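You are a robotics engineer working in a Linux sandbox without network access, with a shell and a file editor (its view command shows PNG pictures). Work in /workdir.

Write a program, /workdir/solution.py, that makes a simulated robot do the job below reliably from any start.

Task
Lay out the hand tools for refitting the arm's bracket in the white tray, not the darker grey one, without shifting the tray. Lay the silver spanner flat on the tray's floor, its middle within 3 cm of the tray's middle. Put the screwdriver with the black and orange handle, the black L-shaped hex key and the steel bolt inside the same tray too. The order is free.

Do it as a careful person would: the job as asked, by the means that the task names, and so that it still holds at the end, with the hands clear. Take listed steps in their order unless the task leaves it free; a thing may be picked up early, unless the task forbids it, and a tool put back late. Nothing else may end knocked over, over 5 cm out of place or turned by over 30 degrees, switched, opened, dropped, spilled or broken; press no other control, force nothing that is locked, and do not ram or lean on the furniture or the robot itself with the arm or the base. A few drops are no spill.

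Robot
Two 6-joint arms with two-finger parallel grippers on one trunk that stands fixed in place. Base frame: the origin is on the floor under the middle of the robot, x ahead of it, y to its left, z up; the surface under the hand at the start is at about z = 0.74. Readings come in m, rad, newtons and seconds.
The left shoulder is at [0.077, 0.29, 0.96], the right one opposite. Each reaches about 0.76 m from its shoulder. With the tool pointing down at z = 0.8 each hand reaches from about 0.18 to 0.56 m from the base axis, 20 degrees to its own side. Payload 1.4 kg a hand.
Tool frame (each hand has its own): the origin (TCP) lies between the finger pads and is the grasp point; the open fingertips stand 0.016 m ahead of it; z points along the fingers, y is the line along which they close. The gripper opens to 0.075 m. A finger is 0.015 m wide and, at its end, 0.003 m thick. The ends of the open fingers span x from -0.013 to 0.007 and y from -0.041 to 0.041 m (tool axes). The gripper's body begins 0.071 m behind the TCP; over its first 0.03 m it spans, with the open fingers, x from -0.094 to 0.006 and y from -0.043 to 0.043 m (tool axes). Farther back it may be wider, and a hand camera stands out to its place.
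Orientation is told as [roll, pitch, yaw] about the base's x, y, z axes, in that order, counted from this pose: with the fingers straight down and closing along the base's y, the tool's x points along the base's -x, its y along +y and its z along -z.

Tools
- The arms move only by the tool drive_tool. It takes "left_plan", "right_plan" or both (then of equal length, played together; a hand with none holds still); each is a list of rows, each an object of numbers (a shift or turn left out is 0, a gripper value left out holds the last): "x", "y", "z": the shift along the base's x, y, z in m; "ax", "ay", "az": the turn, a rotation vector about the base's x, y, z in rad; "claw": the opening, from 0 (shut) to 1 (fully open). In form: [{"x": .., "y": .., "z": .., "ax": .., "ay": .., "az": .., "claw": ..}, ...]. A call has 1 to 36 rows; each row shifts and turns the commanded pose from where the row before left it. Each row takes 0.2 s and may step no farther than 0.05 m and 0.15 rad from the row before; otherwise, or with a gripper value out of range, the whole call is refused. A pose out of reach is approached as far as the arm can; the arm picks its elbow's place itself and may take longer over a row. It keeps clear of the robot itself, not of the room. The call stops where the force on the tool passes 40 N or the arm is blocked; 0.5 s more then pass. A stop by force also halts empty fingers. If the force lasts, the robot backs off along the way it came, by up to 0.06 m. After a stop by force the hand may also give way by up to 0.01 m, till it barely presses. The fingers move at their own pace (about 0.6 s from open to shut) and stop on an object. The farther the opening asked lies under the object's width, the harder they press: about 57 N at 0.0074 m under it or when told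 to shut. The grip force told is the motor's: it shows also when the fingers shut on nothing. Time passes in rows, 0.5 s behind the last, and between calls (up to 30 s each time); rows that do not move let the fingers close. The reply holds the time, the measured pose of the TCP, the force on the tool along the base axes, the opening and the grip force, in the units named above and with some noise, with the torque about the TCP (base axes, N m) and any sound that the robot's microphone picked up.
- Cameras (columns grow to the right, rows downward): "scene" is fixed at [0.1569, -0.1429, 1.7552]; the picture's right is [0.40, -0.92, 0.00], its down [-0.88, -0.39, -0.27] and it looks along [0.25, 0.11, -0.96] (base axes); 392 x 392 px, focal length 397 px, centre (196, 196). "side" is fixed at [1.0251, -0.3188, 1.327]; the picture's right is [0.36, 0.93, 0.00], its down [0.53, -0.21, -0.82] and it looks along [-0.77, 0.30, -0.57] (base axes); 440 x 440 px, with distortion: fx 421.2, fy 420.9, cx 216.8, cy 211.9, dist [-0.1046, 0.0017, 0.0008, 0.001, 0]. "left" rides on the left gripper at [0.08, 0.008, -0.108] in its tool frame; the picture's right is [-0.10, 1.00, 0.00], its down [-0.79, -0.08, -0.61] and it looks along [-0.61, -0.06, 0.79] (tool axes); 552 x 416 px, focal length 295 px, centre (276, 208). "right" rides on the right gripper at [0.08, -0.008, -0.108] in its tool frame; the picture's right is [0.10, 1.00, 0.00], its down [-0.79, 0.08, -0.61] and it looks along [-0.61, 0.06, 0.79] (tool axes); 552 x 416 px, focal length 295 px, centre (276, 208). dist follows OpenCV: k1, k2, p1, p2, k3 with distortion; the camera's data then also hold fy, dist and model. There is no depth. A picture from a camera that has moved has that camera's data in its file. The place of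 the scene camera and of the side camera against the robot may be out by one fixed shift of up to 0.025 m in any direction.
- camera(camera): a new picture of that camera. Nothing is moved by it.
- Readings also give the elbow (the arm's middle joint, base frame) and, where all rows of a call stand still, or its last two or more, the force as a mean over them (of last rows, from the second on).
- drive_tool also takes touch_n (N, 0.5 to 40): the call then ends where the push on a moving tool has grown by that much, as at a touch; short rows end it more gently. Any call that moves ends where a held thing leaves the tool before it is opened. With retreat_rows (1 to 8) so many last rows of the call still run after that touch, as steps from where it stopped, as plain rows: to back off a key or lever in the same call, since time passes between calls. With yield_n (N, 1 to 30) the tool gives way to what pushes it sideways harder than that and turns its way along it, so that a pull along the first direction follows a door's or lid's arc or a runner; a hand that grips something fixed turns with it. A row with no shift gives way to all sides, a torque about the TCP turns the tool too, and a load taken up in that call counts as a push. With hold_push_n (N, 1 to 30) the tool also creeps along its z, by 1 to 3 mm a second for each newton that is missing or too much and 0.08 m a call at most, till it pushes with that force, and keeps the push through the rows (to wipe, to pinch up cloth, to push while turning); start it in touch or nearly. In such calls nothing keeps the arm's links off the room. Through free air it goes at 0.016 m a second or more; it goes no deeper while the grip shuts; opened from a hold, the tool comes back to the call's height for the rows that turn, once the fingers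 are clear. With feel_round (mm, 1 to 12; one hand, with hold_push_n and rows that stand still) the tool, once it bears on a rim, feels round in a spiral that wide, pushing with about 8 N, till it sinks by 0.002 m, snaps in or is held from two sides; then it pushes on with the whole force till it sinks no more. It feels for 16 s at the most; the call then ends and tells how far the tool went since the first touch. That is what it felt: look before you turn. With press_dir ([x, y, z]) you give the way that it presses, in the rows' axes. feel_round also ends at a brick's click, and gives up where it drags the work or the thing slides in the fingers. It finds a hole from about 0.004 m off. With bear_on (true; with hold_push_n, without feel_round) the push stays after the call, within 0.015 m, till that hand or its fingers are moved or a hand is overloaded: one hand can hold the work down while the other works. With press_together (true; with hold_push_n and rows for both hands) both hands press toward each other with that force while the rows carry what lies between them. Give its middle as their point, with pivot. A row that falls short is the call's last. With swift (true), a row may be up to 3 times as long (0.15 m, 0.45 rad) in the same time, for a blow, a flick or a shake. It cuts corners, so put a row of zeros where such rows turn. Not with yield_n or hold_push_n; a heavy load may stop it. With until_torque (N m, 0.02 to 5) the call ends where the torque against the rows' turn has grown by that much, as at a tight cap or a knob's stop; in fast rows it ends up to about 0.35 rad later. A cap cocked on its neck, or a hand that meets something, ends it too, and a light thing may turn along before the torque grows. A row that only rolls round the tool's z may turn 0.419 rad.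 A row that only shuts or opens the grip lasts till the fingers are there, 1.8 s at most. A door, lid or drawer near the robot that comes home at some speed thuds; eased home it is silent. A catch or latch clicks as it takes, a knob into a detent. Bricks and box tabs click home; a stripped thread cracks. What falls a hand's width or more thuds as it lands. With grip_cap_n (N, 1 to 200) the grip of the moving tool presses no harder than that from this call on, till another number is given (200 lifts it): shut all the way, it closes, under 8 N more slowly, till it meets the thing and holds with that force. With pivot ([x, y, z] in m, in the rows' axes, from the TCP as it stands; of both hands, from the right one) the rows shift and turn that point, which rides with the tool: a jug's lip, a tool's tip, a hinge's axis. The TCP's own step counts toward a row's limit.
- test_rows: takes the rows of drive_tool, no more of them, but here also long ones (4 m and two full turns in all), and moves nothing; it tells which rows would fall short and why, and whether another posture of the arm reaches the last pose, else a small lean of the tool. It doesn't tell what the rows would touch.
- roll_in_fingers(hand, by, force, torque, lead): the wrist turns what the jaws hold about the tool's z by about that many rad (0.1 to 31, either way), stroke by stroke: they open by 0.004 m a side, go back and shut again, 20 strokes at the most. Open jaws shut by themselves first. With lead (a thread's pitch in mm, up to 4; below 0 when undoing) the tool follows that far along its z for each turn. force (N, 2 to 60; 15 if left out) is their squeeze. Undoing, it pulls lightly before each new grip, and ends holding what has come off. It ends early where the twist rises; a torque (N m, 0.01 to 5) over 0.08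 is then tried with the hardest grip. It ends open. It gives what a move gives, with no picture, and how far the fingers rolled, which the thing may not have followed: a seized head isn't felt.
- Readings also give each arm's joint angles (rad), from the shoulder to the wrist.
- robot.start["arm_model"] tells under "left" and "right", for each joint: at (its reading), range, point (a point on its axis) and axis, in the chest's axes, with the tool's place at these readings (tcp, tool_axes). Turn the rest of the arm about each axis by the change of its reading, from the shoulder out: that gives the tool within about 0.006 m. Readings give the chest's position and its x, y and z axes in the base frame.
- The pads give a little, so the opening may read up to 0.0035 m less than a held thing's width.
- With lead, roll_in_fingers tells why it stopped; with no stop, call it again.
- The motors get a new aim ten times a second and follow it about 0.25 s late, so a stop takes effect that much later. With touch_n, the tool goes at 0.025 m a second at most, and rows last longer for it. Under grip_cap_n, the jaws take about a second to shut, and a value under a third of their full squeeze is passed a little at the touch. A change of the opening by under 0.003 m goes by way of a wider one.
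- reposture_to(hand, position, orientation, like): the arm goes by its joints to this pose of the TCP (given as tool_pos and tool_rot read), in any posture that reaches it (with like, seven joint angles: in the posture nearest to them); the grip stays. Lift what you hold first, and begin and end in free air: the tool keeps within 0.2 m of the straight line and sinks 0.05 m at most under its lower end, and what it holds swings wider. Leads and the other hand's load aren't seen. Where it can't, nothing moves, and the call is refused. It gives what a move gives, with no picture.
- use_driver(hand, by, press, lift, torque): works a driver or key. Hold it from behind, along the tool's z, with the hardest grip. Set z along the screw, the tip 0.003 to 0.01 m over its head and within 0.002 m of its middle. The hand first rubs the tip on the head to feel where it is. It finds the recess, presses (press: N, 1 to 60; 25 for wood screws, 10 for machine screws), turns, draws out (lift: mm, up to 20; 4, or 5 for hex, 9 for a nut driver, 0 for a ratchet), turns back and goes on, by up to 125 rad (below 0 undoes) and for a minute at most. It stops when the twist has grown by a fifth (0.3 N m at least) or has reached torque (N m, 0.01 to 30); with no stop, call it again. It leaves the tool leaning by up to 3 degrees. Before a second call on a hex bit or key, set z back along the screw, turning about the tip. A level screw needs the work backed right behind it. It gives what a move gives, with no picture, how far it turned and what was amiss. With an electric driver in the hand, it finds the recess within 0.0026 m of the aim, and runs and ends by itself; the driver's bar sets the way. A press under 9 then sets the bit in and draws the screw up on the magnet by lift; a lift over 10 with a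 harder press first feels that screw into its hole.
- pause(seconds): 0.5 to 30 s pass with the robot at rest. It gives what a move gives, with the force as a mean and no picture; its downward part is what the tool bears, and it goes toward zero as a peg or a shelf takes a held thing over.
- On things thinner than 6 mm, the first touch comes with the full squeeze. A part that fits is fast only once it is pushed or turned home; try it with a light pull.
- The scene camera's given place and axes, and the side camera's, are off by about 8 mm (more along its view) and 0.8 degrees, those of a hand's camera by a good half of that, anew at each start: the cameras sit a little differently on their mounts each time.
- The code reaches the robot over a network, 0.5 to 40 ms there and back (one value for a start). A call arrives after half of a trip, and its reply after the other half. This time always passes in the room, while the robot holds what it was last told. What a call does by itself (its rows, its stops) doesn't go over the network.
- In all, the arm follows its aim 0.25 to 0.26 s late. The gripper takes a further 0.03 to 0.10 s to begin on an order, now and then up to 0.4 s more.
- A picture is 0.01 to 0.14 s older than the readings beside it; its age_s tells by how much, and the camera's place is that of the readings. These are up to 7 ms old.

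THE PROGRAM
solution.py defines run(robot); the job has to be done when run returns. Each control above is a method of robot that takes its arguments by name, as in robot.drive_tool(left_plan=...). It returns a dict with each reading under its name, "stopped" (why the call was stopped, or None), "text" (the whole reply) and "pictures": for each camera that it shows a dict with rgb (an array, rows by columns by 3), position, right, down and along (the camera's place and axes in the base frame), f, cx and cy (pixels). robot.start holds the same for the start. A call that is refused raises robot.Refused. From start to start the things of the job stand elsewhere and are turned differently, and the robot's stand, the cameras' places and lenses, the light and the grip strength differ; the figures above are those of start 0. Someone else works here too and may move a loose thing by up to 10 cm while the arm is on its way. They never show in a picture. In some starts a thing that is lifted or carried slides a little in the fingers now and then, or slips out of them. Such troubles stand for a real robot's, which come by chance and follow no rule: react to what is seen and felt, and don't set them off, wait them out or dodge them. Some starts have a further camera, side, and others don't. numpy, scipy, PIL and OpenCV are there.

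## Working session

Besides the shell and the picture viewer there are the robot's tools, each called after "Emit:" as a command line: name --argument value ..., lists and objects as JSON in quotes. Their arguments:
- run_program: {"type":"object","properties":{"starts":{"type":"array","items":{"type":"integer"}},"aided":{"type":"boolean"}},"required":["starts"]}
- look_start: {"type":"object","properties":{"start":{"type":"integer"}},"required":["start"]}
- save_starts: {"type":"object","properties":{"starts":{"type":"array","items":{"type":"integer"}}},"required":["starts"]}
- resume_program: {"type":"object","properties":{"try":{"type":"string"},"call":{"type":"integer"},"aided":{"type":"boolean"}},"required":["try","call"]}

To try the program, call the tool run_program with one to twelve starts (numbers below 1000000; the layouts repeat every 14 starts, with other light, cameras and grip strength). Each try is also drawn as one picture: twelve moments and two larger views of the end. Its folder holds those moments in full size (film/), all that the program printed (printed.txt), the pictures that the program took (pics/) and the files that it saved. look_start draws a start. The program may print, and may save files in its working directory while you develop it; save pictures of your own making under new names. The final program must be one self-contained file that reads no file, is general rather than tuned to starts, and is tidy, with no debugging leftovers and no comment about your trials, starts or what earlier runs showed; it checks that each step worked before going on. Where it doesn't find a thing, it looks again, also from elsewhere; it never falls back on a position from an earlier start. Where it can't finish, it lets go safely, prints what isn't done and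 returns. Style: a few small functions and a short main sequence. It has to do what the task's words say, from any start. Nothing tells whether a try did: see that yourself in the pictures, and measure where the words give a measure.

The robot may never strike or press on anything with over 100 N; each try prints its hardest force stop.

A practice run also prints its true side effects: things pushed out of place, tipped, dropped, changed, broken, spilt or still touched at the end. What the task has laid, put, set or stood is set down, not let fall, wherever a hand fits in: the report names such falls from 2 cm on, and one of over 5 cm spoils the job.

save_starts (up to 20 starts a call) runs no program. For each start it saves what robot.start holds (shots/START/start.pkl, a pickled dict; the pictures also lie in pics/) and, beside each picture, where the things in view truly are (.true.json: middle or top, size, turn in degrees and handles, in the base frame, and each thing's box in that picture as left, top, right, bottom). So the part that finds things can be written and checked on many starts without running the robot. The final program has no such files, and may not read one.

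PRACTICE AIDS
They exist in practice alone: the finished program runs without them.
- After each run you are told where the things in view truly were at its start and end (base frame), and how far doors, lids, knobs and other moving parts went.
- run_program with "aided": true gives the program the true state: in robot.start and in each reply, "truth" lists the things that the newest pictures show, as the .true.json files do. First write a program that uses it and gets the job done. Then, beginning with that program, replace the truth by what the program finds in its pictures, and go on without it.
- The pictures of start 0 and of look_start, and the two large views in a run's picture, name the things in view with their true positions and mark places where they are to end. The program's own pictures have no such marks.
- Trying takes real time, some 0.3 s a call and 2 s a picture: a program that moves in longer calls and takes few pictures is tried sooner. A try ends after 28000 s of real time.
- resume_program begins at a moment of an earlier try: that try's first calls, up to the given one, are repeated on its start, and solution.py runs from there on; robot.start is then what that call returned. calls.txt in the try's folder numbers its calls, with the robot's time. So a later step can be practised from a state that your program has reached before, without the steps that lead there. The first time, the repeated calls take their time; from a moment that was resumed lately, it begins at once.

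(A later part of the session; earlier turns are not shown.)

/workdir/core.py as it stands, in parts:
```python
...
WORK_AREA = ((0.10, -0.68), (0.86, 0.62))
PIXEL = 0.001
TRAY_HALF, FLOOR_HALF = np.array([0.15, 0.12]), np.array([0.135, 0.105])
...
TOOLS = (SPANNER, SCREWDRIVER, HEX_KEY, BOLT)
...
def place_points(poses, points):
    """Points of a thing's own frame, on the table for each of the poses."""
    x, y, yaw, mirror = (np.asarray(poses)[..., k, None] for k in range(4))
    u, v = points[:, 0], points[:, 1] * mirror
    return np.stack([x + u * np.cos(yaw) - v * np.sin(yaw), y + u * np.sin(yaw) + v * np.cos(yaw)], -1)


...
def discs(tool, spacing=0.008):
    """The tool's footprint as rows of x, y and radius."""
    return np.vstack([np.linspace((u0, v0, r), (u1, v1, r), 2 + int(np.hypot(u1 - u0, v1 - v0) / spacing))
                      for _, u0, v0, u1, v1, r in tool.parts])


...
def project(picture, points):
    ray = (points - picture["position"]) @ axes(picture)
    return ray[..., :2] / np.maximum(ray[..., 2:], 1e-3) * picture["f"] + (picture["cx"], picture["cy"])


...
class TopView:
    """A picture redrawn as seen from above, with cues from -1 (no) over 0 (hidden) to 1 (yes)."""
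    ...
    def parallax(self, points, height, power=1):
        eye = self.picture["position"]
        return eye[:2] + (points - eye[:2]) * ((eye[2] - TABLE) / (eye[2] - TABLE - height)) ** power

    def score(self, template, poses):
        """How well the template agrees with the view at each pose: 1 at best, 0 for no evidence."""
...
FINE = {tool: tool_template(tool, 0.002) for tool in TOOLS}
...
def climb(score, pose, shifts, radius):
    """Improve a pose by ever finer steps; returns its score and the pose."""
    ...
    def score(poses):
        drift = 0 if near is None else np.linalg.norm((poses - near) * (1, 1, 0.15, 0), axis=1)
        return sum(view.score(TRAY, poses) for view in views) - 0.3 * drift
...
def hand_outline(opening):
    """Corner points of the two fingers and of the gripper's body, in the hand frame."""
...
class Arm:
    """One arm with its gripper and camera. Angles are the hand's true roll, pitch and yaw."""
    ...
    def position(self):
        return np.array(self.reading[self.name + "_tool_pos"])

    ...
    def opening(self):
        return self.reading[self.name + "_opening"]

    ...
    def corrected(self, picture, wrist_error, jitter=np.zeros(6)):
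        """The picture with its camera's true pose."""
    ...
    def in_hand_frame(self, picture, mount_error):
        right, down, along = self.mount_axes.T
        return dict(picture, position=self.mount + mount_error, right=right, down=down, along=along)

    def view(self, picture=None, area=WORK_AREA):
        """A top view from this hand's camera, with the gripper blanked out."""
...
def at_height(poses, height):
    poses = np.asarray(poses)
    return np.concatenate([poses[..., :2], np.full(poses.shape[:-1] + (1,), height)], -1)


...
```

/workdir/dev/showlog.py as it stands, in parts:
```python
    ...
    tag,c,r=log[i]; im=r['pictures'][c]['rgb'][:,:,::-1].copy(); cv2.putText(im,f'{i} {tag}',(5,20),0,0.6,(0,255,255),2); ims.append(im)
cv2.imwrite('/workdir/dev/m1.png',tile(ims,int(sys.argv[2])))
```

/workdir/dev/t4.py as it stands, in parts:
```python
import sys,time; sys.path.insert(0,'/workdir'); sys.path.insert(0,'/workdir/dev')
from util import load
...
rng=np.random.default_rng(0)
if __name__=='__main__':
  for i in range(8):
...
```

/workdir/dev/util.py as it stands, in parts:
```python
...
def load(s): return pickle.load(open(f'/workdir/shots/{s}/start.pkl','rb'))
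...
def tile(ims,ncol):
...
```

```bash
cd /workdir && cut -c1-230 runs/005_start0/trace.txt | sed -n 1,150p
```

```text
   #1 t2.4 r 9 [-0.0319, -0.2245, 0.0239] {} 1.0 -> [0.2698, -0.3591, 0.9865] [-0.005, 0.007, -0.004] F [-0.5, 1.4, -2.0] op 0.0749 0.0  
      TRUE spanner [0.459, -0.34, 0.744] yaw 0.0 tilt 1 [0.738, 0.749]
      TRUE screwdriver [0.377, 0.291, 0.755] yaw -22.0 tilt 0 [0.74, 0.771]
      TRUE tray [0.495, 0.017, 0.757] yaw 90.0 tilt 0 [0.74, 0.775]
      TRUE hex key [0.268, -0.066, 0.742] yaw 162.0 tilt 0 [0.74, 0.745]
      TRUE bolt [0.303, 0.147, 0.749] yaw 44.0 tilt 0 [0.74, 0.757]
   #2 t4.9 l 10 [-0.0386, 0.2364, 0.0233] {} 1.0 -> [0.2703, 0.3609, 0.9884] [0.004, 0.011, 0.002] F [3.9, 0.0, 0.2] op 0.075 0.0  
   #3 t7.2 r 8 [-0.0198, 0.1891, 0.0035] {} 1.0 -> [0.2489, -0.1714, 0.9946] [0.007, -0.002, 0.005] F [1.6, -1.5, 0.5] op 0.0749 0.1  
   #5 picture 0 right
   #6 t9.8 r 6 [0.1411, 0.0215, -0.0346] {} 1.0 -> [0.3884, -0.1482, 0.9612] [0.004, -0.007, 0.0] F [-7.0, -1.8, -2.7] op 0.0749 0.0  
   #8 picture 1 right
   #9 t12.7 r 8 [0.0411, -0.1821, -0.0108] {} 1.0 -> [0.4323, -0.3304, 0.9489] [-0.009, -0.003, -0.003] F [-0.5, 1.5, -1.7] op 0.0749 0.1  
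   #11 picture 2 right
   #12 t15.4 r 7 [-0.1624, -0.0296, 0.0412] {} 1.0 -> [0.2725, -0.361, 0.9869] [0.0, 0.005, 0.002] F [2.8, 0.1, 0.4] op 0.0749 0.1  
   #14 picture 3 right
   #15 t20.4 l 8 [-0.0203, -0.1909, 0.0016] {} 1.0 -> [0.2484, 0.1707, 0.9929] [-0.01, -0.007, -0.007] F [-0.7, 2.8, -0.6] op 0.075 0.0  
   #17 picture 4 left
   #18 t23.0 l 6 [0.1416, -0.0207, -0.0329] {} 1.0 -> [0.3906, 0.1477, 0.9609] [-0.002, -0.012, 0.002] F [-4.6, 1.0, -1.3] op 0.075 0.2  
   #20 picture 5 left
   #21 t25.9 l 8 [0.0394, 0.1823, -0.0111] {} 1.0 -> [0.4304, 0.3311, 0.9502] [0.012, -0.003, 0.009] F [-7.1, -1.7, -2.6] op 0.075 0.1  
   #23 picture 6 left
   #24 t28.6 l 7 [-0.1604, 0.0288, 0.0398] {} 1.0 -> [0.2723, 0.3621, 0.987] [0.002, 0.007, -0.005] F [2.7, -1.2, -0.4] op 0.075 0.0  
   #26 picture 7 left
   #27 picture 8 scene
note spanner 0.76 [ 0.4616 -0.3384 -0.01    1.    ]
note screwdriver 0.63 [ 0.3322  0.3118 -0.3889  1.    ]
note hex key 0.93 [ 0.2658 -0.0528  2.8327  1.    ]
note bolt 0.81 [0.3132 0.1504 0.7478 1.    ]
plan spanner right [  0. -18.  -1.] [0.493  0.013  1.2217 1.    ] [  0. -18.  70.]
   #28 t47.6 r 8 [0.1297, 0.0232, -0.1451] {} 1.0 -> [0.4006, -0.3403, 0.8495] [0.005, -0.255, -0.018] F [-1.1, -1.1, 1.8] op 0.0749 0.0  
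   #30 picture 9 right
look spanner 0.72 [ 0.4578 -0.3376  0.      1.    ]
   #31 t49.8 r 3 [0.0573, 0.0027, -0.0435] {} 0.5599999999999999 -> [0.4541, -0.335, 0.8041] [0.01, -0.246, -0.014] F [-5.2, -0.3, 1.9] op 0.0419 0.0  
   #33 picture 10 right
look spanner 0.61 [ 0.457  -0.3382  0.      1.    ]
   #34 t52.2 r 3 [0.0028, -0.0034, -0.0182] {'touch_n': 9}  -> [0.4615, -0.338, 0.7879] [0.002, -0.262, -0.014] F [0.2, 0.5, 2.8] op 0.0419 0.0  
   #35 t53.3 r 2 [-0.0045, -0.0002, -0.0139] {'touch_n': 9}  -> [0.4587, -0.3375, 0.7758] [0.0, -0.26, -0.007] F [0.2, 0.3, 1.7] op 0.0419 0.0  
   #36 t54.3 r 2 [-0.0017, -0.0007, -0.0118] {'touch_n': 9}  -> [0.457, -0.3379, 0.7617] [-0.002, -0.248, -0.007] F [-0.4, 0.5, 1.5] op 0.0419 0.0  
   #37 t56.3 r 9 [0, 0, -0.027] {'touch_n': 6}  -> [0.4575, -0.3373, 0.7528] [-0.002, -0.252, -0.005] F [0.2, -0.4, 0.2] op 0.0419 0.0 stopped in row 7 (right hand): the force on the tool changed by as much as was asked; the comma
   #38 t57.0 r 1 [0, 0, -0.003] {}  -> [0.4575, -0.3371, 0.7526] [-0.002, -0.252, -0.005] F [0.0, 0.4, 0.6] op 0.0419 0.1  
   #39 t58.0 r 1 [0, 0, 0] {} 0.0 -> [0.4575, -0.3373, 0.7527] [0.0, -0.251, -0.007] F [0.0, 0.3, 1.5] op 0.0126 57.1  
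      TRUE spanner [0.459, -0.338, 0.744] yaw 1.0 tilt 1 [0.738, 0.749]
closed [ 0.4575 -0.3373  0.7527] 0.0126
   #40 t59.5 r 5 [0.0, 0.0, 0.0783] {}  -> [0.4514, -0.3369, 0.8181] [0.002, -0.225, -0.007] F [-0.1, 0.8, -2.7] op 0.0125 56.8  
      TRUE spanner [0.452, -0.337, 0.808] yaw 1.0 tilt 2 [0.8, 0.816]
   #41 t63.6 r 18 [0.0416, 0.3499, 0.0079] {}  -> [0.4944, 0.0056, 0.8256] [0.045, -0.255, 1.201] F [9.7, 5.8, -1.0] op 0.0125 56.7  
      TRUE spanner [0.512, 0.025, 0.842] yaw 71.0 tilt 4 [0.833, 0.851]
      TRUE spanner [0.504, 0.02, 0.823] yaw 71.0 tilt 2 [0.817, 0.83]
   #43 picture 11 right
tray 0.27 [ 0.458  -0.023  -1.5708  1.    ] [ 0.493   0.013  -1.5975  1.    ]
   #44 t66.1 r 5 [-0.0028, 0.0067, -0.0314] {'touch_n': 9}  -> [0.4959, 0.0081, 0.8169] [0.038, -0.262, 1.204] F [-1.2, 0.1, -1.0] op 0.0125 56.7 stopped in row 3 (right hand): the force on the tool changed by as much as was asked
      TRUE spanner [0.491, 0.014, 0.803] yaw 71.0 tilt 1 [0.797, 0.81]
   #45 t67.4 r 6 [-0.0029, 0.0049, -0.0399] {'touch_n': 9}  -> [0.4955, 0.0083, 0.8127] [0.037, -0.265, 1.206] F [-3.8, -3.0, -1.4] op 0.0125 57.1 stopped in row 3 (right hand): the force on the tool changed by as much as was aske
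      TRUE spanner [0.491, 0.014, 0.8] yaw 71.0 tilt 1 [0.793, 0.806]
   #46 t68.3 r 6 [-0.0025, 0.0047, -0.0457] {'touch_n': 9}  -> [0.4944, 0.0082, 0.8122] [0.04, -0.258, 1.204] F [-1.1, -0.8, -1.5] op 0.0125 57.3 stopped in row 2 (right hand): the force on the tool changed by as much as was asked
   #47 t69.2 r 25 [0, 0, -0.075] {'touch_n': 6}  -> [0.4932, 0.0069, 0.8094] [0.044, -0.255, 1.204] F [-5.3, -3.7, -1.2] op 0.0125 56.5 stopped in row 2 (right hand): the force on the tool changed by as much as was asked; the comm
      TRUE spanner [0.489, 0.013, 0.796] yaw 71.0 tilt 2 [0.789, 0.803]
   #48 t70.1 r 24 [0, 0, -0.072] {'touch_n': 6}  -> [0.4943, 0.008, 0.8112] [0.044, -0.255, 1.204] F [1.4, 0.8, 0.2] op 0.0125 56.8 stopped in row 2 (right hand): the force on the tool changed by as much as was asked; the commande
      TRUE spanner [0.49, 0.014, 0.798] yaw 71.0 tilt 2 [0.79, 0.805]
landed False [0.4943 0.008  0.8112] 0.0125
   #49 t71.0 r 1 [0, 0, 0] {} 0.34666666666666673 -> [0.4935, 0.0075, 0.8057] [0.044, -0.255, 1.203] F [-5.7, -3.3, -1.0] op 0.0264 0.1  
      TRUE spanner [0.491, 0.014, 0.748] yaw 71.0 tilt 1 [0.742, 0.753]
   #50 t72.0 r 2 [0.0, 0.0, 0.0253] {}  -> [0.4903, 0.0052, 0.8272] [0.054, -0.237, 1.201] F [4.7, 3.2, -0.4] op 0.0264 0.1  
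   #51 t72.9 r 2 [-0.0176, -0.048, 0.0146] {} 1.0 -> [0.4775, -0.0376, 0.8452] [0.011, -0.293, 1.217] F [5.9, 4.4, 0.0] op 0.0752 0.1  
   #53 picture 12 right
look spanner 0.39 [ 0.534   0.0346 -1.895   1.    ]
   #54 t78.2 r 18 [-0.2081, -0.3223, 0.1344] {} 1.0 -> [0.2675, -0.3601, 0.9796] [0.033, 0.1, -0.014] F [-0.6, 0.4, -1.9] op 0.0752 0.0  
   #55 picture 13 scene
note spanner 0.65 [0.471  0.0033 1.2566 1.    ]
plan spanner left [ 0. -0. 72.] [0.493  0.013  1.2217 1.    ] [ 0. -0. 70.]
   #56 t83.4 l 17 [0.1894, -0.3872, -0.1309] {} 1.0 -> [0.4632, -0.0248, 0.86] [-0.016, 0.007, 1.215] F [-10.9, 8.5, -1.5] op 0.075 0.1  
   #58 picture 14 left
look spanner 0.45 [ 0.489   0.0062 -1.945   1.    ]
   #59 t88.4 l 17 [-0.1931, 0.3851, 0.1298] {} 1.0 -> [0.2705, 0.3595, 0.9849] [0.017, -0.007, -0.028] F [4.7, 0.8, 2.1] op 0.075 0.0  
   #60 picture 15 scene
note spanner 0.65 [0.471  0.0033 1.2566 1.    ]
plan spanner left [ 0. -0. 72.] [0.493  0.013  1.2217 1.    ] [ 0. -0. 70.]
   #61 t93.6 l 17 [0.1912, -0.3847, -0.1289] {} 1.0 -> [0.4604, -0.0241, 0.8619] [-0.016, -0.007, 1.21] F [-11.5, 8.0, -1.9] op 0.075 0.1  
   #63 picture 16 left
look spanner 0.45 [ 0.4889  0.0062 -1.945   1.    ]
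   #64 t98.6 l 17 [-0.1905, 0.3843, 0.1279] {} 1.0 -> [0.2711, 0.3588, 0.9843] [0.015, -0.007, -0.035] F [5.3, 1.1, 3.5] op 0.075 0.1  
   #65 picture 17 scene
note spanner 0.66 [0.471  0.0033 1.2566 1.    ]
plan spanner left [ 0. -0. 72.] [0.493  0.013  1.2217 1.    ] [ 0. -0. 70.]
   #66 t103.8 l 17 [0.1906, -0.384, -0.1283] {} 1.0 -> [0.4607, -0.0236, 0.8604] [-0.017, 0.002, 1.213] F [-7.3, 5.7, -1.1] op 0.075 0.1  
   #68 picture 18 left
look spanner 0.44 [ 0.489   0.0057 -1.945   1.    ]
   #69 t108.8 l 17 [-0.1907, 0.3839, 0.1293] {} 1.0 -> [0.2711, 0.3578, 0.9835] [0.014, -0.005, -0.035] F [1.1, 0.1, -0.3] op 0.075 0.1  
   #70 picture 19 scene
note spanner 0.65 [0.471  0.0033 1.2566 1.    ]
plan screwdriver left [  0.  -0. -22.] [ 0.5217 -0.0378  1.2217  1.    ] [-12.  -0.  70.]
   #71 t111.5 l 6 [0.0333, -0.0346, -0.1275] {} 1.0 -> [0.3032, 0.3255, 0.8622] [0.005, -0.018, -0.421] F [-0.4, 0.3, 2.0] op 0.075 0.0  
   #73 picture 20 left
look screwdriver 0.62 [ 0.3335  0.3083 -0.3889  1.    ]
   #74 t113.7 l 3 [0.0304, -0.0172, -0.0562] {} 0.8266666666666667 -> [0.3297, 0.3079, 0.8041] [-0.002, 0.002, -0.438] F [-3.8, 1.1, 0.8] op 0.0621 0.1  
   #76 picture 21 left
look screwdriver 0.55 [ 0.3333  0.3083 -0.3889  1.    ]
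   #77 t116.0 l 3 [0.0038, 0.0006, -0.0174] {'touch_n': 9}  -> [0.3368, 0.3078, 0.7875] [0.002, -0.007, -0.433] F [-1.5, 0.7, 1.1] op 0.0621 0.0  
   #78 t117.1 l 2 [-0.0035, 0.0005, -0.0135] {'touch_n': 9}  -> [0.335, 0.3083, 0.7755] [0.009, -0.014, -0.426] F [0.4, 0.6, 2.1] op 0.0621 0.0  
   #79 t118.3 l 2 [-0.0017, -0.0, -0.0115] {'touch_n': 9}  -> [0.3329, 0.3079, 0.7631] [0.005, -0.005, -0.426] F [-4.0, -0.1, 1.6] op 0.0621 0.0  
   #80 t120.0 l 10 [0, 0, -0.03] {'touch_n': 6}  -> [0.3312, 0.308, 0.7555] [0.002, 0.002, -0.426] F [1.1, 0.5, 1.3] op 0.0621 0.1 stopped in row 5 (left hand): the force on the tool changed by as much as was asked; the commanded 
   #81 t120.7 l 1 [0, 0, 0.004] {}  -> [0.3286, 0.3083, 0.7563] [0.0, 0.016, -0.426] F [-1.2, -0.1, -1.6] op 0.0621 0.1  
   #82 t121.8 l 1 [0, 0, 0] {} 0.0 -> [0.3289, 0.3084, 0.7564] [0.002, 0.016, -0.426] F [-1.0, 0.6, 0.5] op 0.0321 56.7  
      TRUE screwdriver [0.377, 0.29, 0.756] yaw -21.0 tilt 3 [0.739, 0.772]
closed [0.3289 0.3084 0.7564] 0.0321
   #83 t123.4 l 5 [0.0, 0.0, 0.0746] {}  -> [0.3259, 0.3085, 0.8277] [-0.003, 0.024, -0.426] F [0.1, 0.3, -3.7] op 0.0321 56.6  
      TRUE screwdriver [0.374, 0.29, 0.826] yaw -21.0 tilt 3 [0.809, 0.844]
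   #84 t127.9 l 20 [0.1958, -0.3463, -0.0017] {}  -> [0.5268, -0.0368, 0.8327] [-0.201, -0.028, 1.185] F [-7.3, 4.9, -0.2] op 0.0321 56.9  
      TRUE screwdriver [0.547, 0.017, 0.831] yaw 71.0 tilt 8 [0.81, 0.853]
   #86 picture 22 left
tray 0.27 [ 0.494   0.015  -1.5775  1.    ] [ 0.493   0.013  -1.5975  1.    ]
   #87 t130.1 l 6 [-0.0052, -0.001, -0.0439] {'touch_n': 9}  -> [0.524, -0.036, 0.8245] [-0.183, -0.028, 1.183] F [2.5, -1.0, -1.7] op 0.0321 56.6 stopped in row 2 (left hand): the force on the tool changed by as much as was asked
      TRUE screwdriver [0.544, 0.018, 0.822] yaw 71.0 tilt 7 [0.801, 0.844]
   #88 t131.1 l 6 [-0.0023, -0.0018, -0.0475] {'touch_n': 9}  -> [0.5242, -0.0346, 0.819] [-0.183, -0.028, 1.187] F [4.1, -2.6, -1.8] op 0.0321 56.9 stopped in row 2 (left hand): the force on the tool changed by as much as was ask
      TRUE screwdriver [0.543, 0.018, 0.817] yaw 71.0 tilt 7 [0.795, 0.838]
   #89 t132.0 l 7 [-0.0025, -0.0032, -0.052] {'touch_n': 9}  -> [0.5215, -0.0344, 0.8132] [-0.171, -0.03, 1.183] F [-3.8, 1.6, -1.6] op 0.0321 56.3 stopped in row 2 (left hand): the force on the tool changed by as much as was aske
      TRUE screwdriver [0.541, 0.019, 0.811] yaw 71.0 tilt 7 [0.79, 0.833]
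   #90 t133.0 l 26 [0, 0, -0.078] {'touch_n': 6}  -> [0.5212, -0.0339, 0.8131] [-0.169, -0.032, 1.185] F [0.2, -0.6, 0.1] op 0.0321 57.0 stopped in row 2 (left hand): the force on the tool changed by as much as was asked; the comm
landed False [ 0.5212 -0.0339  0.8131] 0.0321
   #91 t133.9 l 1 [0, 0, 0] {} 0.6133333333333334 -> [0.5221, -0.0345, 0.8158] [-0.173, -0.03, 1.185] F [-3.0, 1.1, 0.1] op 0.046 0.2  
      TRUE screwdriver [0.56, 0.016, 0.759] yaw 74.0 tilt 63 [0.734, 0.785]
   #92 t134.7 l 1 [0.0, 0.0, 0.0152] {}  -> [0.5222, -0.035, 0.8323] [-0.181, -0.028, 1.183] F [-3.4, 2.4, -1.1] op 0.046 0.0  
      TRUE screwdriver [0.56, 0.016, 0.759] yaw 74.0 tilt 65 [0.733, 0.785]
   #93 t136.1 l 2 [-0.0303, -0.0239, 0.0215] {} 1.0 -> [0.4901, -0.0566, 0.8435] [-0.195, -0.014, 1.18] F [0.7, -0.9, -1.6] op 0.0749 0.1  
   #95 picture 23 left
look screwdriver 0.47 [ 0.5502 -0.0288  1.4014  1.    ]
   #96 t138.2 l 2 [0.0, 0.0, 0.0211] {}  -> [0.49, -0.057, 0.8634] [-0.197, -0.014, 1.178] F [-3.8, 2.7, -2.2] op 0.0749 0.0  
   #97 t142.5 l 19 [-0.22, 0.417, 0.1266] {} 1.0 -> [0.2741, 0.3576, 0.9975] [-0.009, -0.007, -0.032] F [2.9, -0.9, -0.4] op 0.0749 0.1  
   #98 picture 24 scene
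note screwdriver 0.57 [ 0.5287 -0.0386  1.4061  1.    ]
   #99 t145.4 r 8 [-0.0175, 0.1901, 0.0104] {} 1.0 -> [0.2504, -0.1731, 0.9904] [-0.031, 0.042, -0.007] F [-1.9, -1.8, -0.8] op 0.0752 0.1  
   #101 picture 25 right
note screwdriver 0.31 [ 0.1827 -0.1427  1.5161  1.    ]
   #102 t148.6 r 6 [0.1396, 0.0231, -0.0304] {} 1.0 -> [0.3891, -0.1472, 0.9631] [-0.033, 0.054, -0.014] F [-9.6, -2.3, -3.0] op 0.0752 0.0  
   #104 picture 26 right
note screwdriver 0.3 [ 0.5084  0.0599 -1.875   1.    ]
   #105 t152.2 r 8 [0.0409, -0.1828, -0.0132] {} 1.0 -> [0.4315, -0.3296, 0.9505] [-0.01, 0.058, -0.014] F [-7.9, 1.9, -1.7] op 0.0752 0.0  
   #107 picture 27 right
note screwdriver 0.36 [ 0.5538 -0.0169  1.3914  1.    ]
   #108 t156.2 r 10 [0.0684, 0.2296, -0.0206] {} 1.0 -> [0.4988, -0.1036, 0.9309] [-0.026, -0.38, 0.0] F [-6.7, -3.2, -2.4] op 0.0752 0.1  
   #110 picture 28 right
note screwdriver 0.48 [ 0.5495 -0.0325  1.4114  1.    ]
   #111 t159.8 r 8 [0.0712, -0.1765, -0.011] {} 1.0 -> [0.5702, -0.2781, 0.9186] [-0.005, -0.443, -0.021] F [-8.6, -0.4, -2.0] op 0.0752 0.0  
   #113 picture 29 right
note screwdriver 0.22 [ 0.731   0.0803 -2.3038  1.    ]
   #114 t163.1 r 6 [-0.0203, -0.1418, 0.0013] {} 1.0 -> [0.551, -0.4204, 0.9162] [0.012, -0.435, -0.01] F [6.6, -1.0, 0.6] op 0.0752 0.0  
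   #116 picture 30 right
note screwdriver 0.21 [ 0.5826 -0.1849  0.733   1.    ]
   #117 t166.2 r 6 [-0.1511, 0.0001, 0.044] {} 1.0 -> [0.4037, -0.419, 0.9573] [0.019, 0.06, -0.007] F [7.9, -1.3, 1.8] op 0.0752 0.1  
   #119 picture 31 right
```

View /workdir/runs/005_start0/film.png

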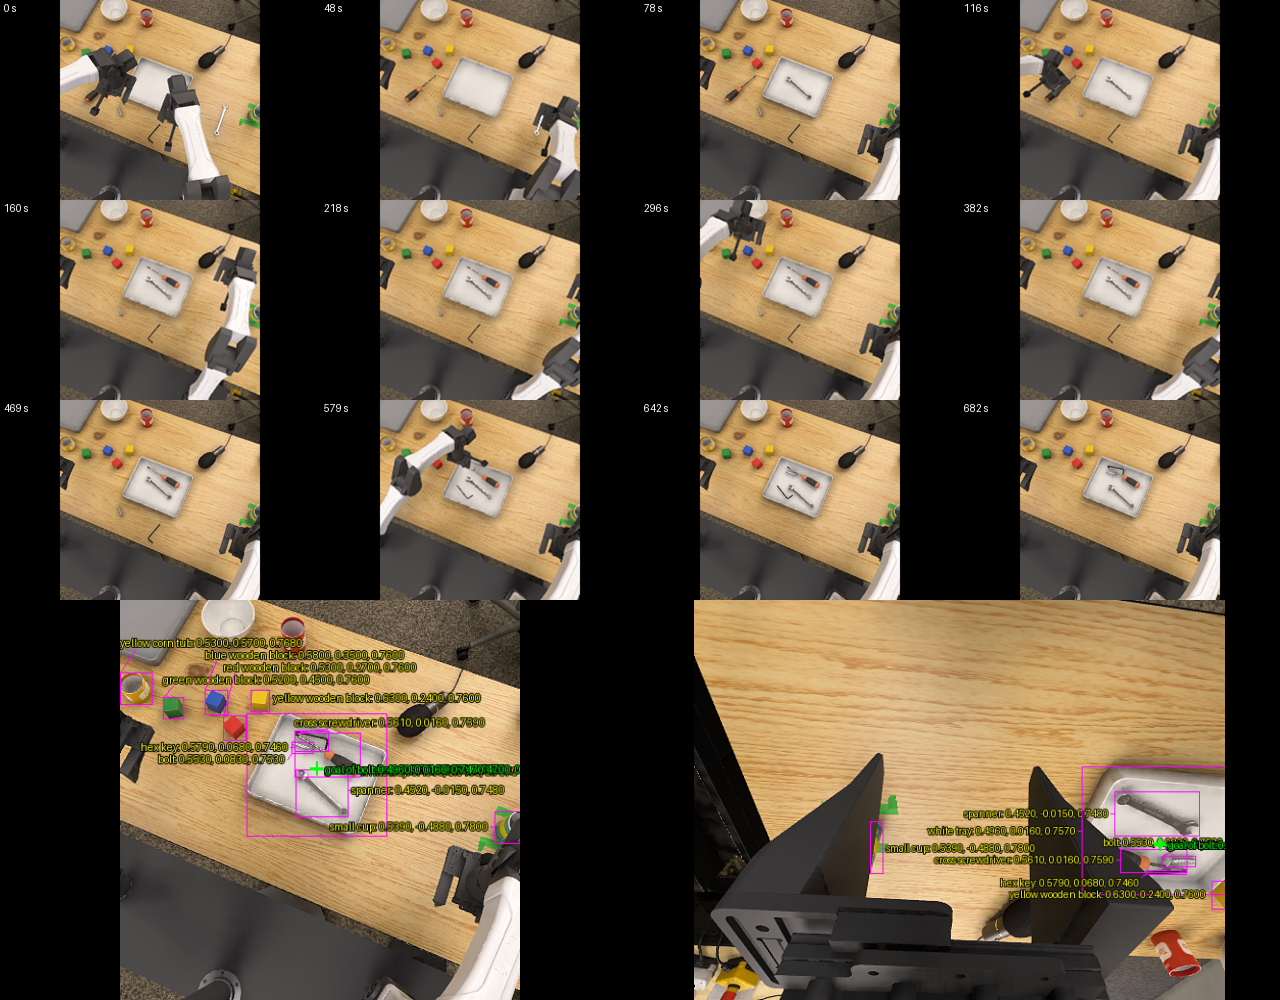

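```bash
cd /workdir && tail -2 runs/005_start0/trace.txt | cut -c1-300; cat > dev/lg.py <<'E'
import sys,time,pickle; sys.path.insert(0,'/workdir'); sys.path.insert(0,'/workdir/dev')
from util import load,tile
from core import *
np.set_printoptions(precision=3,suppress=True,linewidth=200)
BY={t.name:t for t in TOOLS}
def loadrun(name):
    import glob
    return pickle.load(open(glob.glob(f'/workdir/runs/{name}*/log.pkl')[0],'rb'))
def mkarm(run,e):
    class Rb: start={e['cam']+'_opening':e['arm']['opening'],e['cam']+'_tool_pos':e['arm']['position']}
    a=Arm(Rb,e['cam']); a.mount_error,a.wrist_error=run['cal'][e['cam']]; return a
def mkview(run,e,area=WORK_AREA):
    if e['cam']=='scene': return TopView(e['pic'],area)
    return mkarm(run,e).view(e['pic'],area)
OFF={'spanner':(0,0),'screwdriver':(-0.047,0),'bolt':(0.003,0),'hex key':(0.007,-0.0153),'tray':(0,0)}
def truepose(t,name):
    m=-1 if name=='hex key' and t['tilt']>90 else 1
    p=np.array([*t['centre'][:2],np.radians(t['yaw']),m]); p[:2]=place_points(p,np.array([OFF[name]]))[0]; return p
if __name__=='__main__':
    run=loadrun(sys.argv[1]); nc=int(sys.argv[2]); ims=[]
    for i in map(int,sys.argv[3:]):
        im=run['log'][i]['pic']['rgb'][...,::-1].copy(); cv2.putText(im,str(i),(5,20),0,.7,(0,0,255),2); ims.append(im)
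    cv2.imwrite('/workdir/dev/m1.png',tile(ims,nc))
E
grep -n "picture\|^look\|^tray\|^plan" runs/005_start0/trace.txt | tail -40 | cut -c1-120; python3 dev/lg.py 005 3 9 10 11 12 14 20 21 22 23
```

```text
not done: ['spanner', 'screwdriver']
cal {'right': (array([4.4289, 1.3124, 0.5907]), array([ 0.4012, -3.549 ,  0.5594])), 'left': (array([ 1.1873,  5.5533, -3.3577]), array([-0.1525,  0.4037,  2.2429]))} cpu 122.34349695099999
527:plan bolt left [  0. -18.  59.] [ 0.5551  0.0914 -0.8727  1.    ] [  0. -18. -50.]
529:   #468 picture 138 left
530:look bolt 0.64 [0.5479 0.0832 1.6755 1.    ]
531:plan bolt left [  0. -25. -84.] [0.5435 0.0317 1.7453 1.    ] [  0. -25. -80.]
533:   #471 picture 139 left
534:look bolt 0.77 [ 0.482  -0.027  -1.8602  1.    ]
535:plan bolt right [  0. -10.  73.] [ 0.5111 -0.0575 -1.9199  1.    ] [  0. -10.  70.]
539:   #476 picture 140 right
540:look bolt 0.69 [0.5173 0.0692 1.0372 1.    ]
542:   #478 picture 141 scene
544:plan bolt right [  0. -10.  61.] [ 0.5111 -0.0575  1.0472  1.    ] [  0. -10.  60.]
546:   #481 picture 142 right
547:look bolt 0.71 [ 0.4398  0.0814 -2.0844  1.    ]
548:plan bolt right [  0. -18.  61.] [ 0.5222 -0.0178 -2.0944  1.    ] [  0. -18.  60.]
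550:   #484 picture 143 right
551:look bolt 0.74 [0.446  0.0889 1.0272 1.    ]
552:plan bolt left [ 0. -0. 59.] [0.5451 0.0916 1.5708 1.    ] [ 0. -0. 90.]
556:   #489 picture 144 left
557:look bolt 0.75 [0.4443 0.0977 1.0272 1.    ]
561:   #492 picture 145 left
562:look bolt 0.74 [0.4277 0.0679 1.1019 1.    ]
563:plan bolt left [ 0. -0. 63.] [0.5451 0.0916 1.5708 1.    ] [ 0. -0. 90.]
566:   #496 picture 146 left
567:look bolt 0.74 [0.4255 0.0656 1.1072 1.    ]
569:   #499 picture 147 left
570:look bolt 0.72 [0.4426 0.0939 1.0319 1.    ]
573:   #502 picture 148 scene
575:plan bolt right [  0. -10.  72.] [ 0.5111 -0.0575 -1.9199  1.    ] [  0. -10.  70.]
577:   #505 picture 149 right
578:look bolt 0.62 [0.4496 0.0988 1.0425 1.    ]
579:plan bolt left [ 0. -0. 60.] [0.5451 0.0916 1.5708 1.    ] [ 0. -0. 90.]
582:   #509 picture 150 left
583:look bolt 0.7 [0.4421 0.0934 1.0672 1.    ]
585:   #512 picture 151 left
586:look bolt 0.72 [0.4475 0.1025 1.0319 1.    ]
599:   #522 picture 152 left
600:tray 0.31 [ 0.495   0.016  -1.5641  1.    ] [ 0.493   0.013  -1.5975  1.    ]
611:   #530 picture 153 left
612:look bolt 0.67 [ 0.5881  0.0788 -1.2866  1.    ]
614:   #532 picture 154 scene
```

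View /workdir/dev/m1.png

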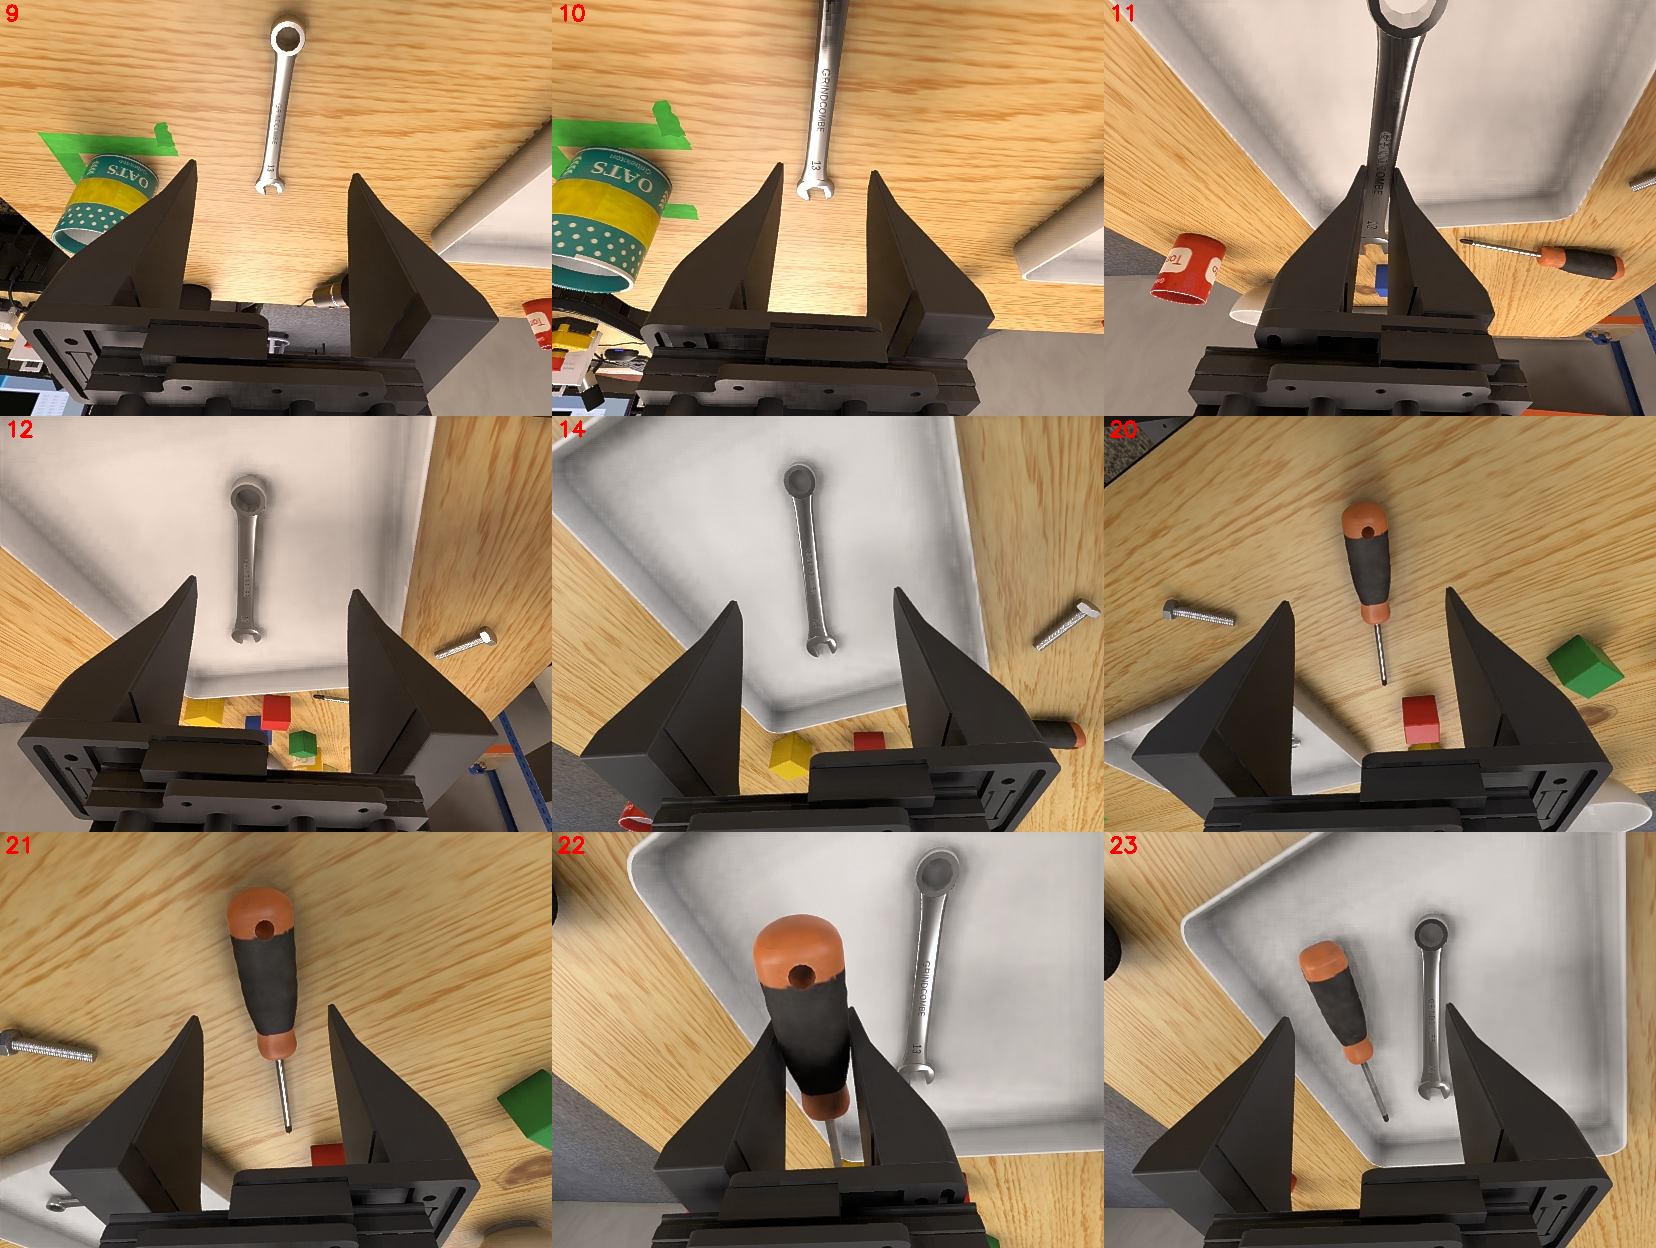

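```bash
cd /workdir && cat > dev/cue.py <<'E'
from lg import *
def show(run,i,name,half=(0.13,0.06),scale=2):
    e=run['log'][i]; tool=BY[name]; tp=truepose(e['truth'][name],name)
    v=mkview(run,e,(tp[:2]-.28,tp[:2]+.28))
    sc,p=climb(lambda q:v.score(FINE[tool],q),tp,(0.006,0.004,0.002,0.001,0.0005),0.05)
    U,V=np.meshgrid(np.arange(-half[0],half[0]+.04,PIXEL/scale),np.arange(-half[1],half[1],PIXEL/scale))
    P=(v.parallax(place_points(p,np.c_[U.ravel(),V.ravel()]),tool.height)-v.corner)/PIXEL
    P=np.float32(P[:,::-1].reshape(*U.shape,2))
    g=lambda m: cv2.remap(m,P,None,cv2.INTER_LINEAR)
    rgb=g(v.rgb)[...,::-1].copy()
    c=lambda n: np.uint8(127.5*(1+g(np.float32(v.cues[n]))))
    cm=np.dstack([c('steel'),c('black'),c('orange')]); bare=np.dstack([c('bare')]*3)
    for cue,pts,h,w in FINE[tool]:
        for q in pts[::3]: cv2.circle(bare,(int((q[0]+half[0])/PIXEL*scale),int((q[1]+half[1])/PIXEL*scale)),1,(0,0,255) if cue=='bare' else (0,200,0),-1)
    cv2.putText(rgb,f'{i} {sc:.2f} '+' '.join('%.2f'%v.score([(c_,a,b,1)],p) for c_,a,b,w in FINE[tool]),(3,15),0,.5,(255,0,0),1)
    return [rgb,cm,bare]
if __name__=='__main__':
    run=loadrun(sys.argv[1]); ims=[]
    for a in sys.argv[2:]:
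        i,n=a.split(':'); ims+=show(run,int(i),{'s':'spanner','d':'screwdriver','k':'hex key','b':'bolt'}[n],(0.1,0.045))
    cv2.imwrite('/workdir/dev/m1.png',tile(ims,3))
E
cd dev && python3 cue.py 005 9:s 12:s 14:s 20:d 23:d 13:s 24:d 138:b 153:k
```

```text
(no output)
```

View /workdir/dev/m1.png

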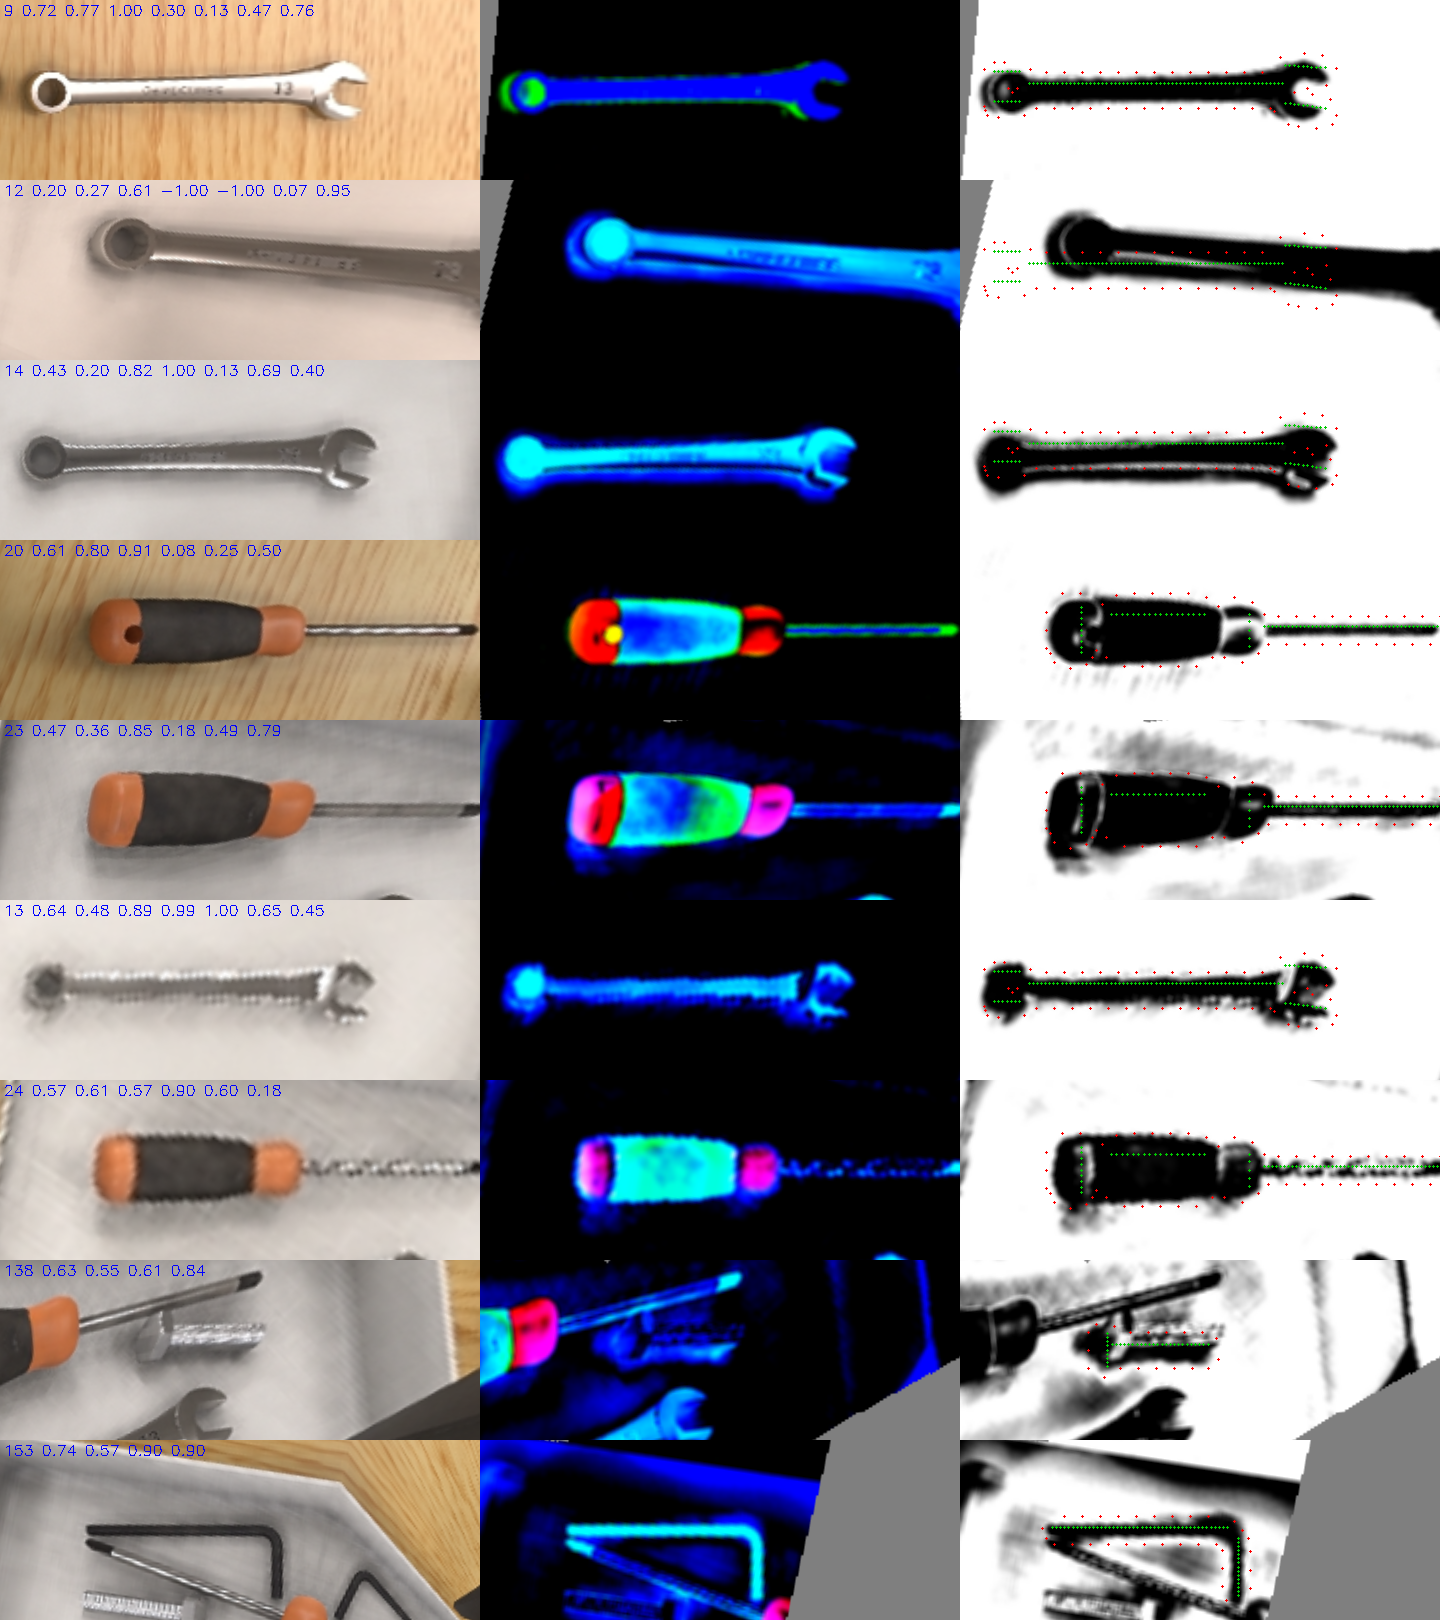

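```bash
cd /workdir/dev && cat > proj.py <<'E'
from lg import *
def draw(run,i):
    e=run['log'][i]; a=mkarm(run,e); im=e['pic']['rgb'][...,::-1].copy()
    for pic,col in((a.corrected(e['pic'],a.wrist_error),(0,200,0)),(a.corrected(e['pic'],np.zeros(3)),(255,0,0))):
        for n,t in e['truth'].items():
            p=truepose(t,n)
            if n=='tray':
                c=np.array([(-1,-1),(-1,1),(1,1),(1,-1),(-1,-1)])*TRAY_HALF; pts=np.vstack([np.linspace(c[k],c[k+1],30) for k in range(4)]); z=.775
            else: pts=discs(BY[n])[:,:2]; z=t['centre'][2]
            for q in project(pic,at_height(place_points(p,pts),z)):
                if abs(q).max()<2000: cv2.circle(im,(int(q[0]),int(q[1])),1,col,-1)
    for part in hand_outline(a.opening):
        cv2.polylines(im,[cv2.convexHull(np.int32(project(a.in_hand_frame(e['pic'],a.mount_error),part)))],True,(0,255,255))
    cv2.putText(im,str(i),(5,20),0,.7,(0,0,255),2); return im
if __name__=='__main__':
    run=loadrun(sys.argv[1]); cv2.imwrite('/workdir/dev/m1.png',tile([draw(run,int(i)) for i in sys.argv[3:]],int(sys.argv[2])))
E
python3 proj.py 005 3 0 1 9 11 12 14 28 140 142
```

```text
(no output)
```

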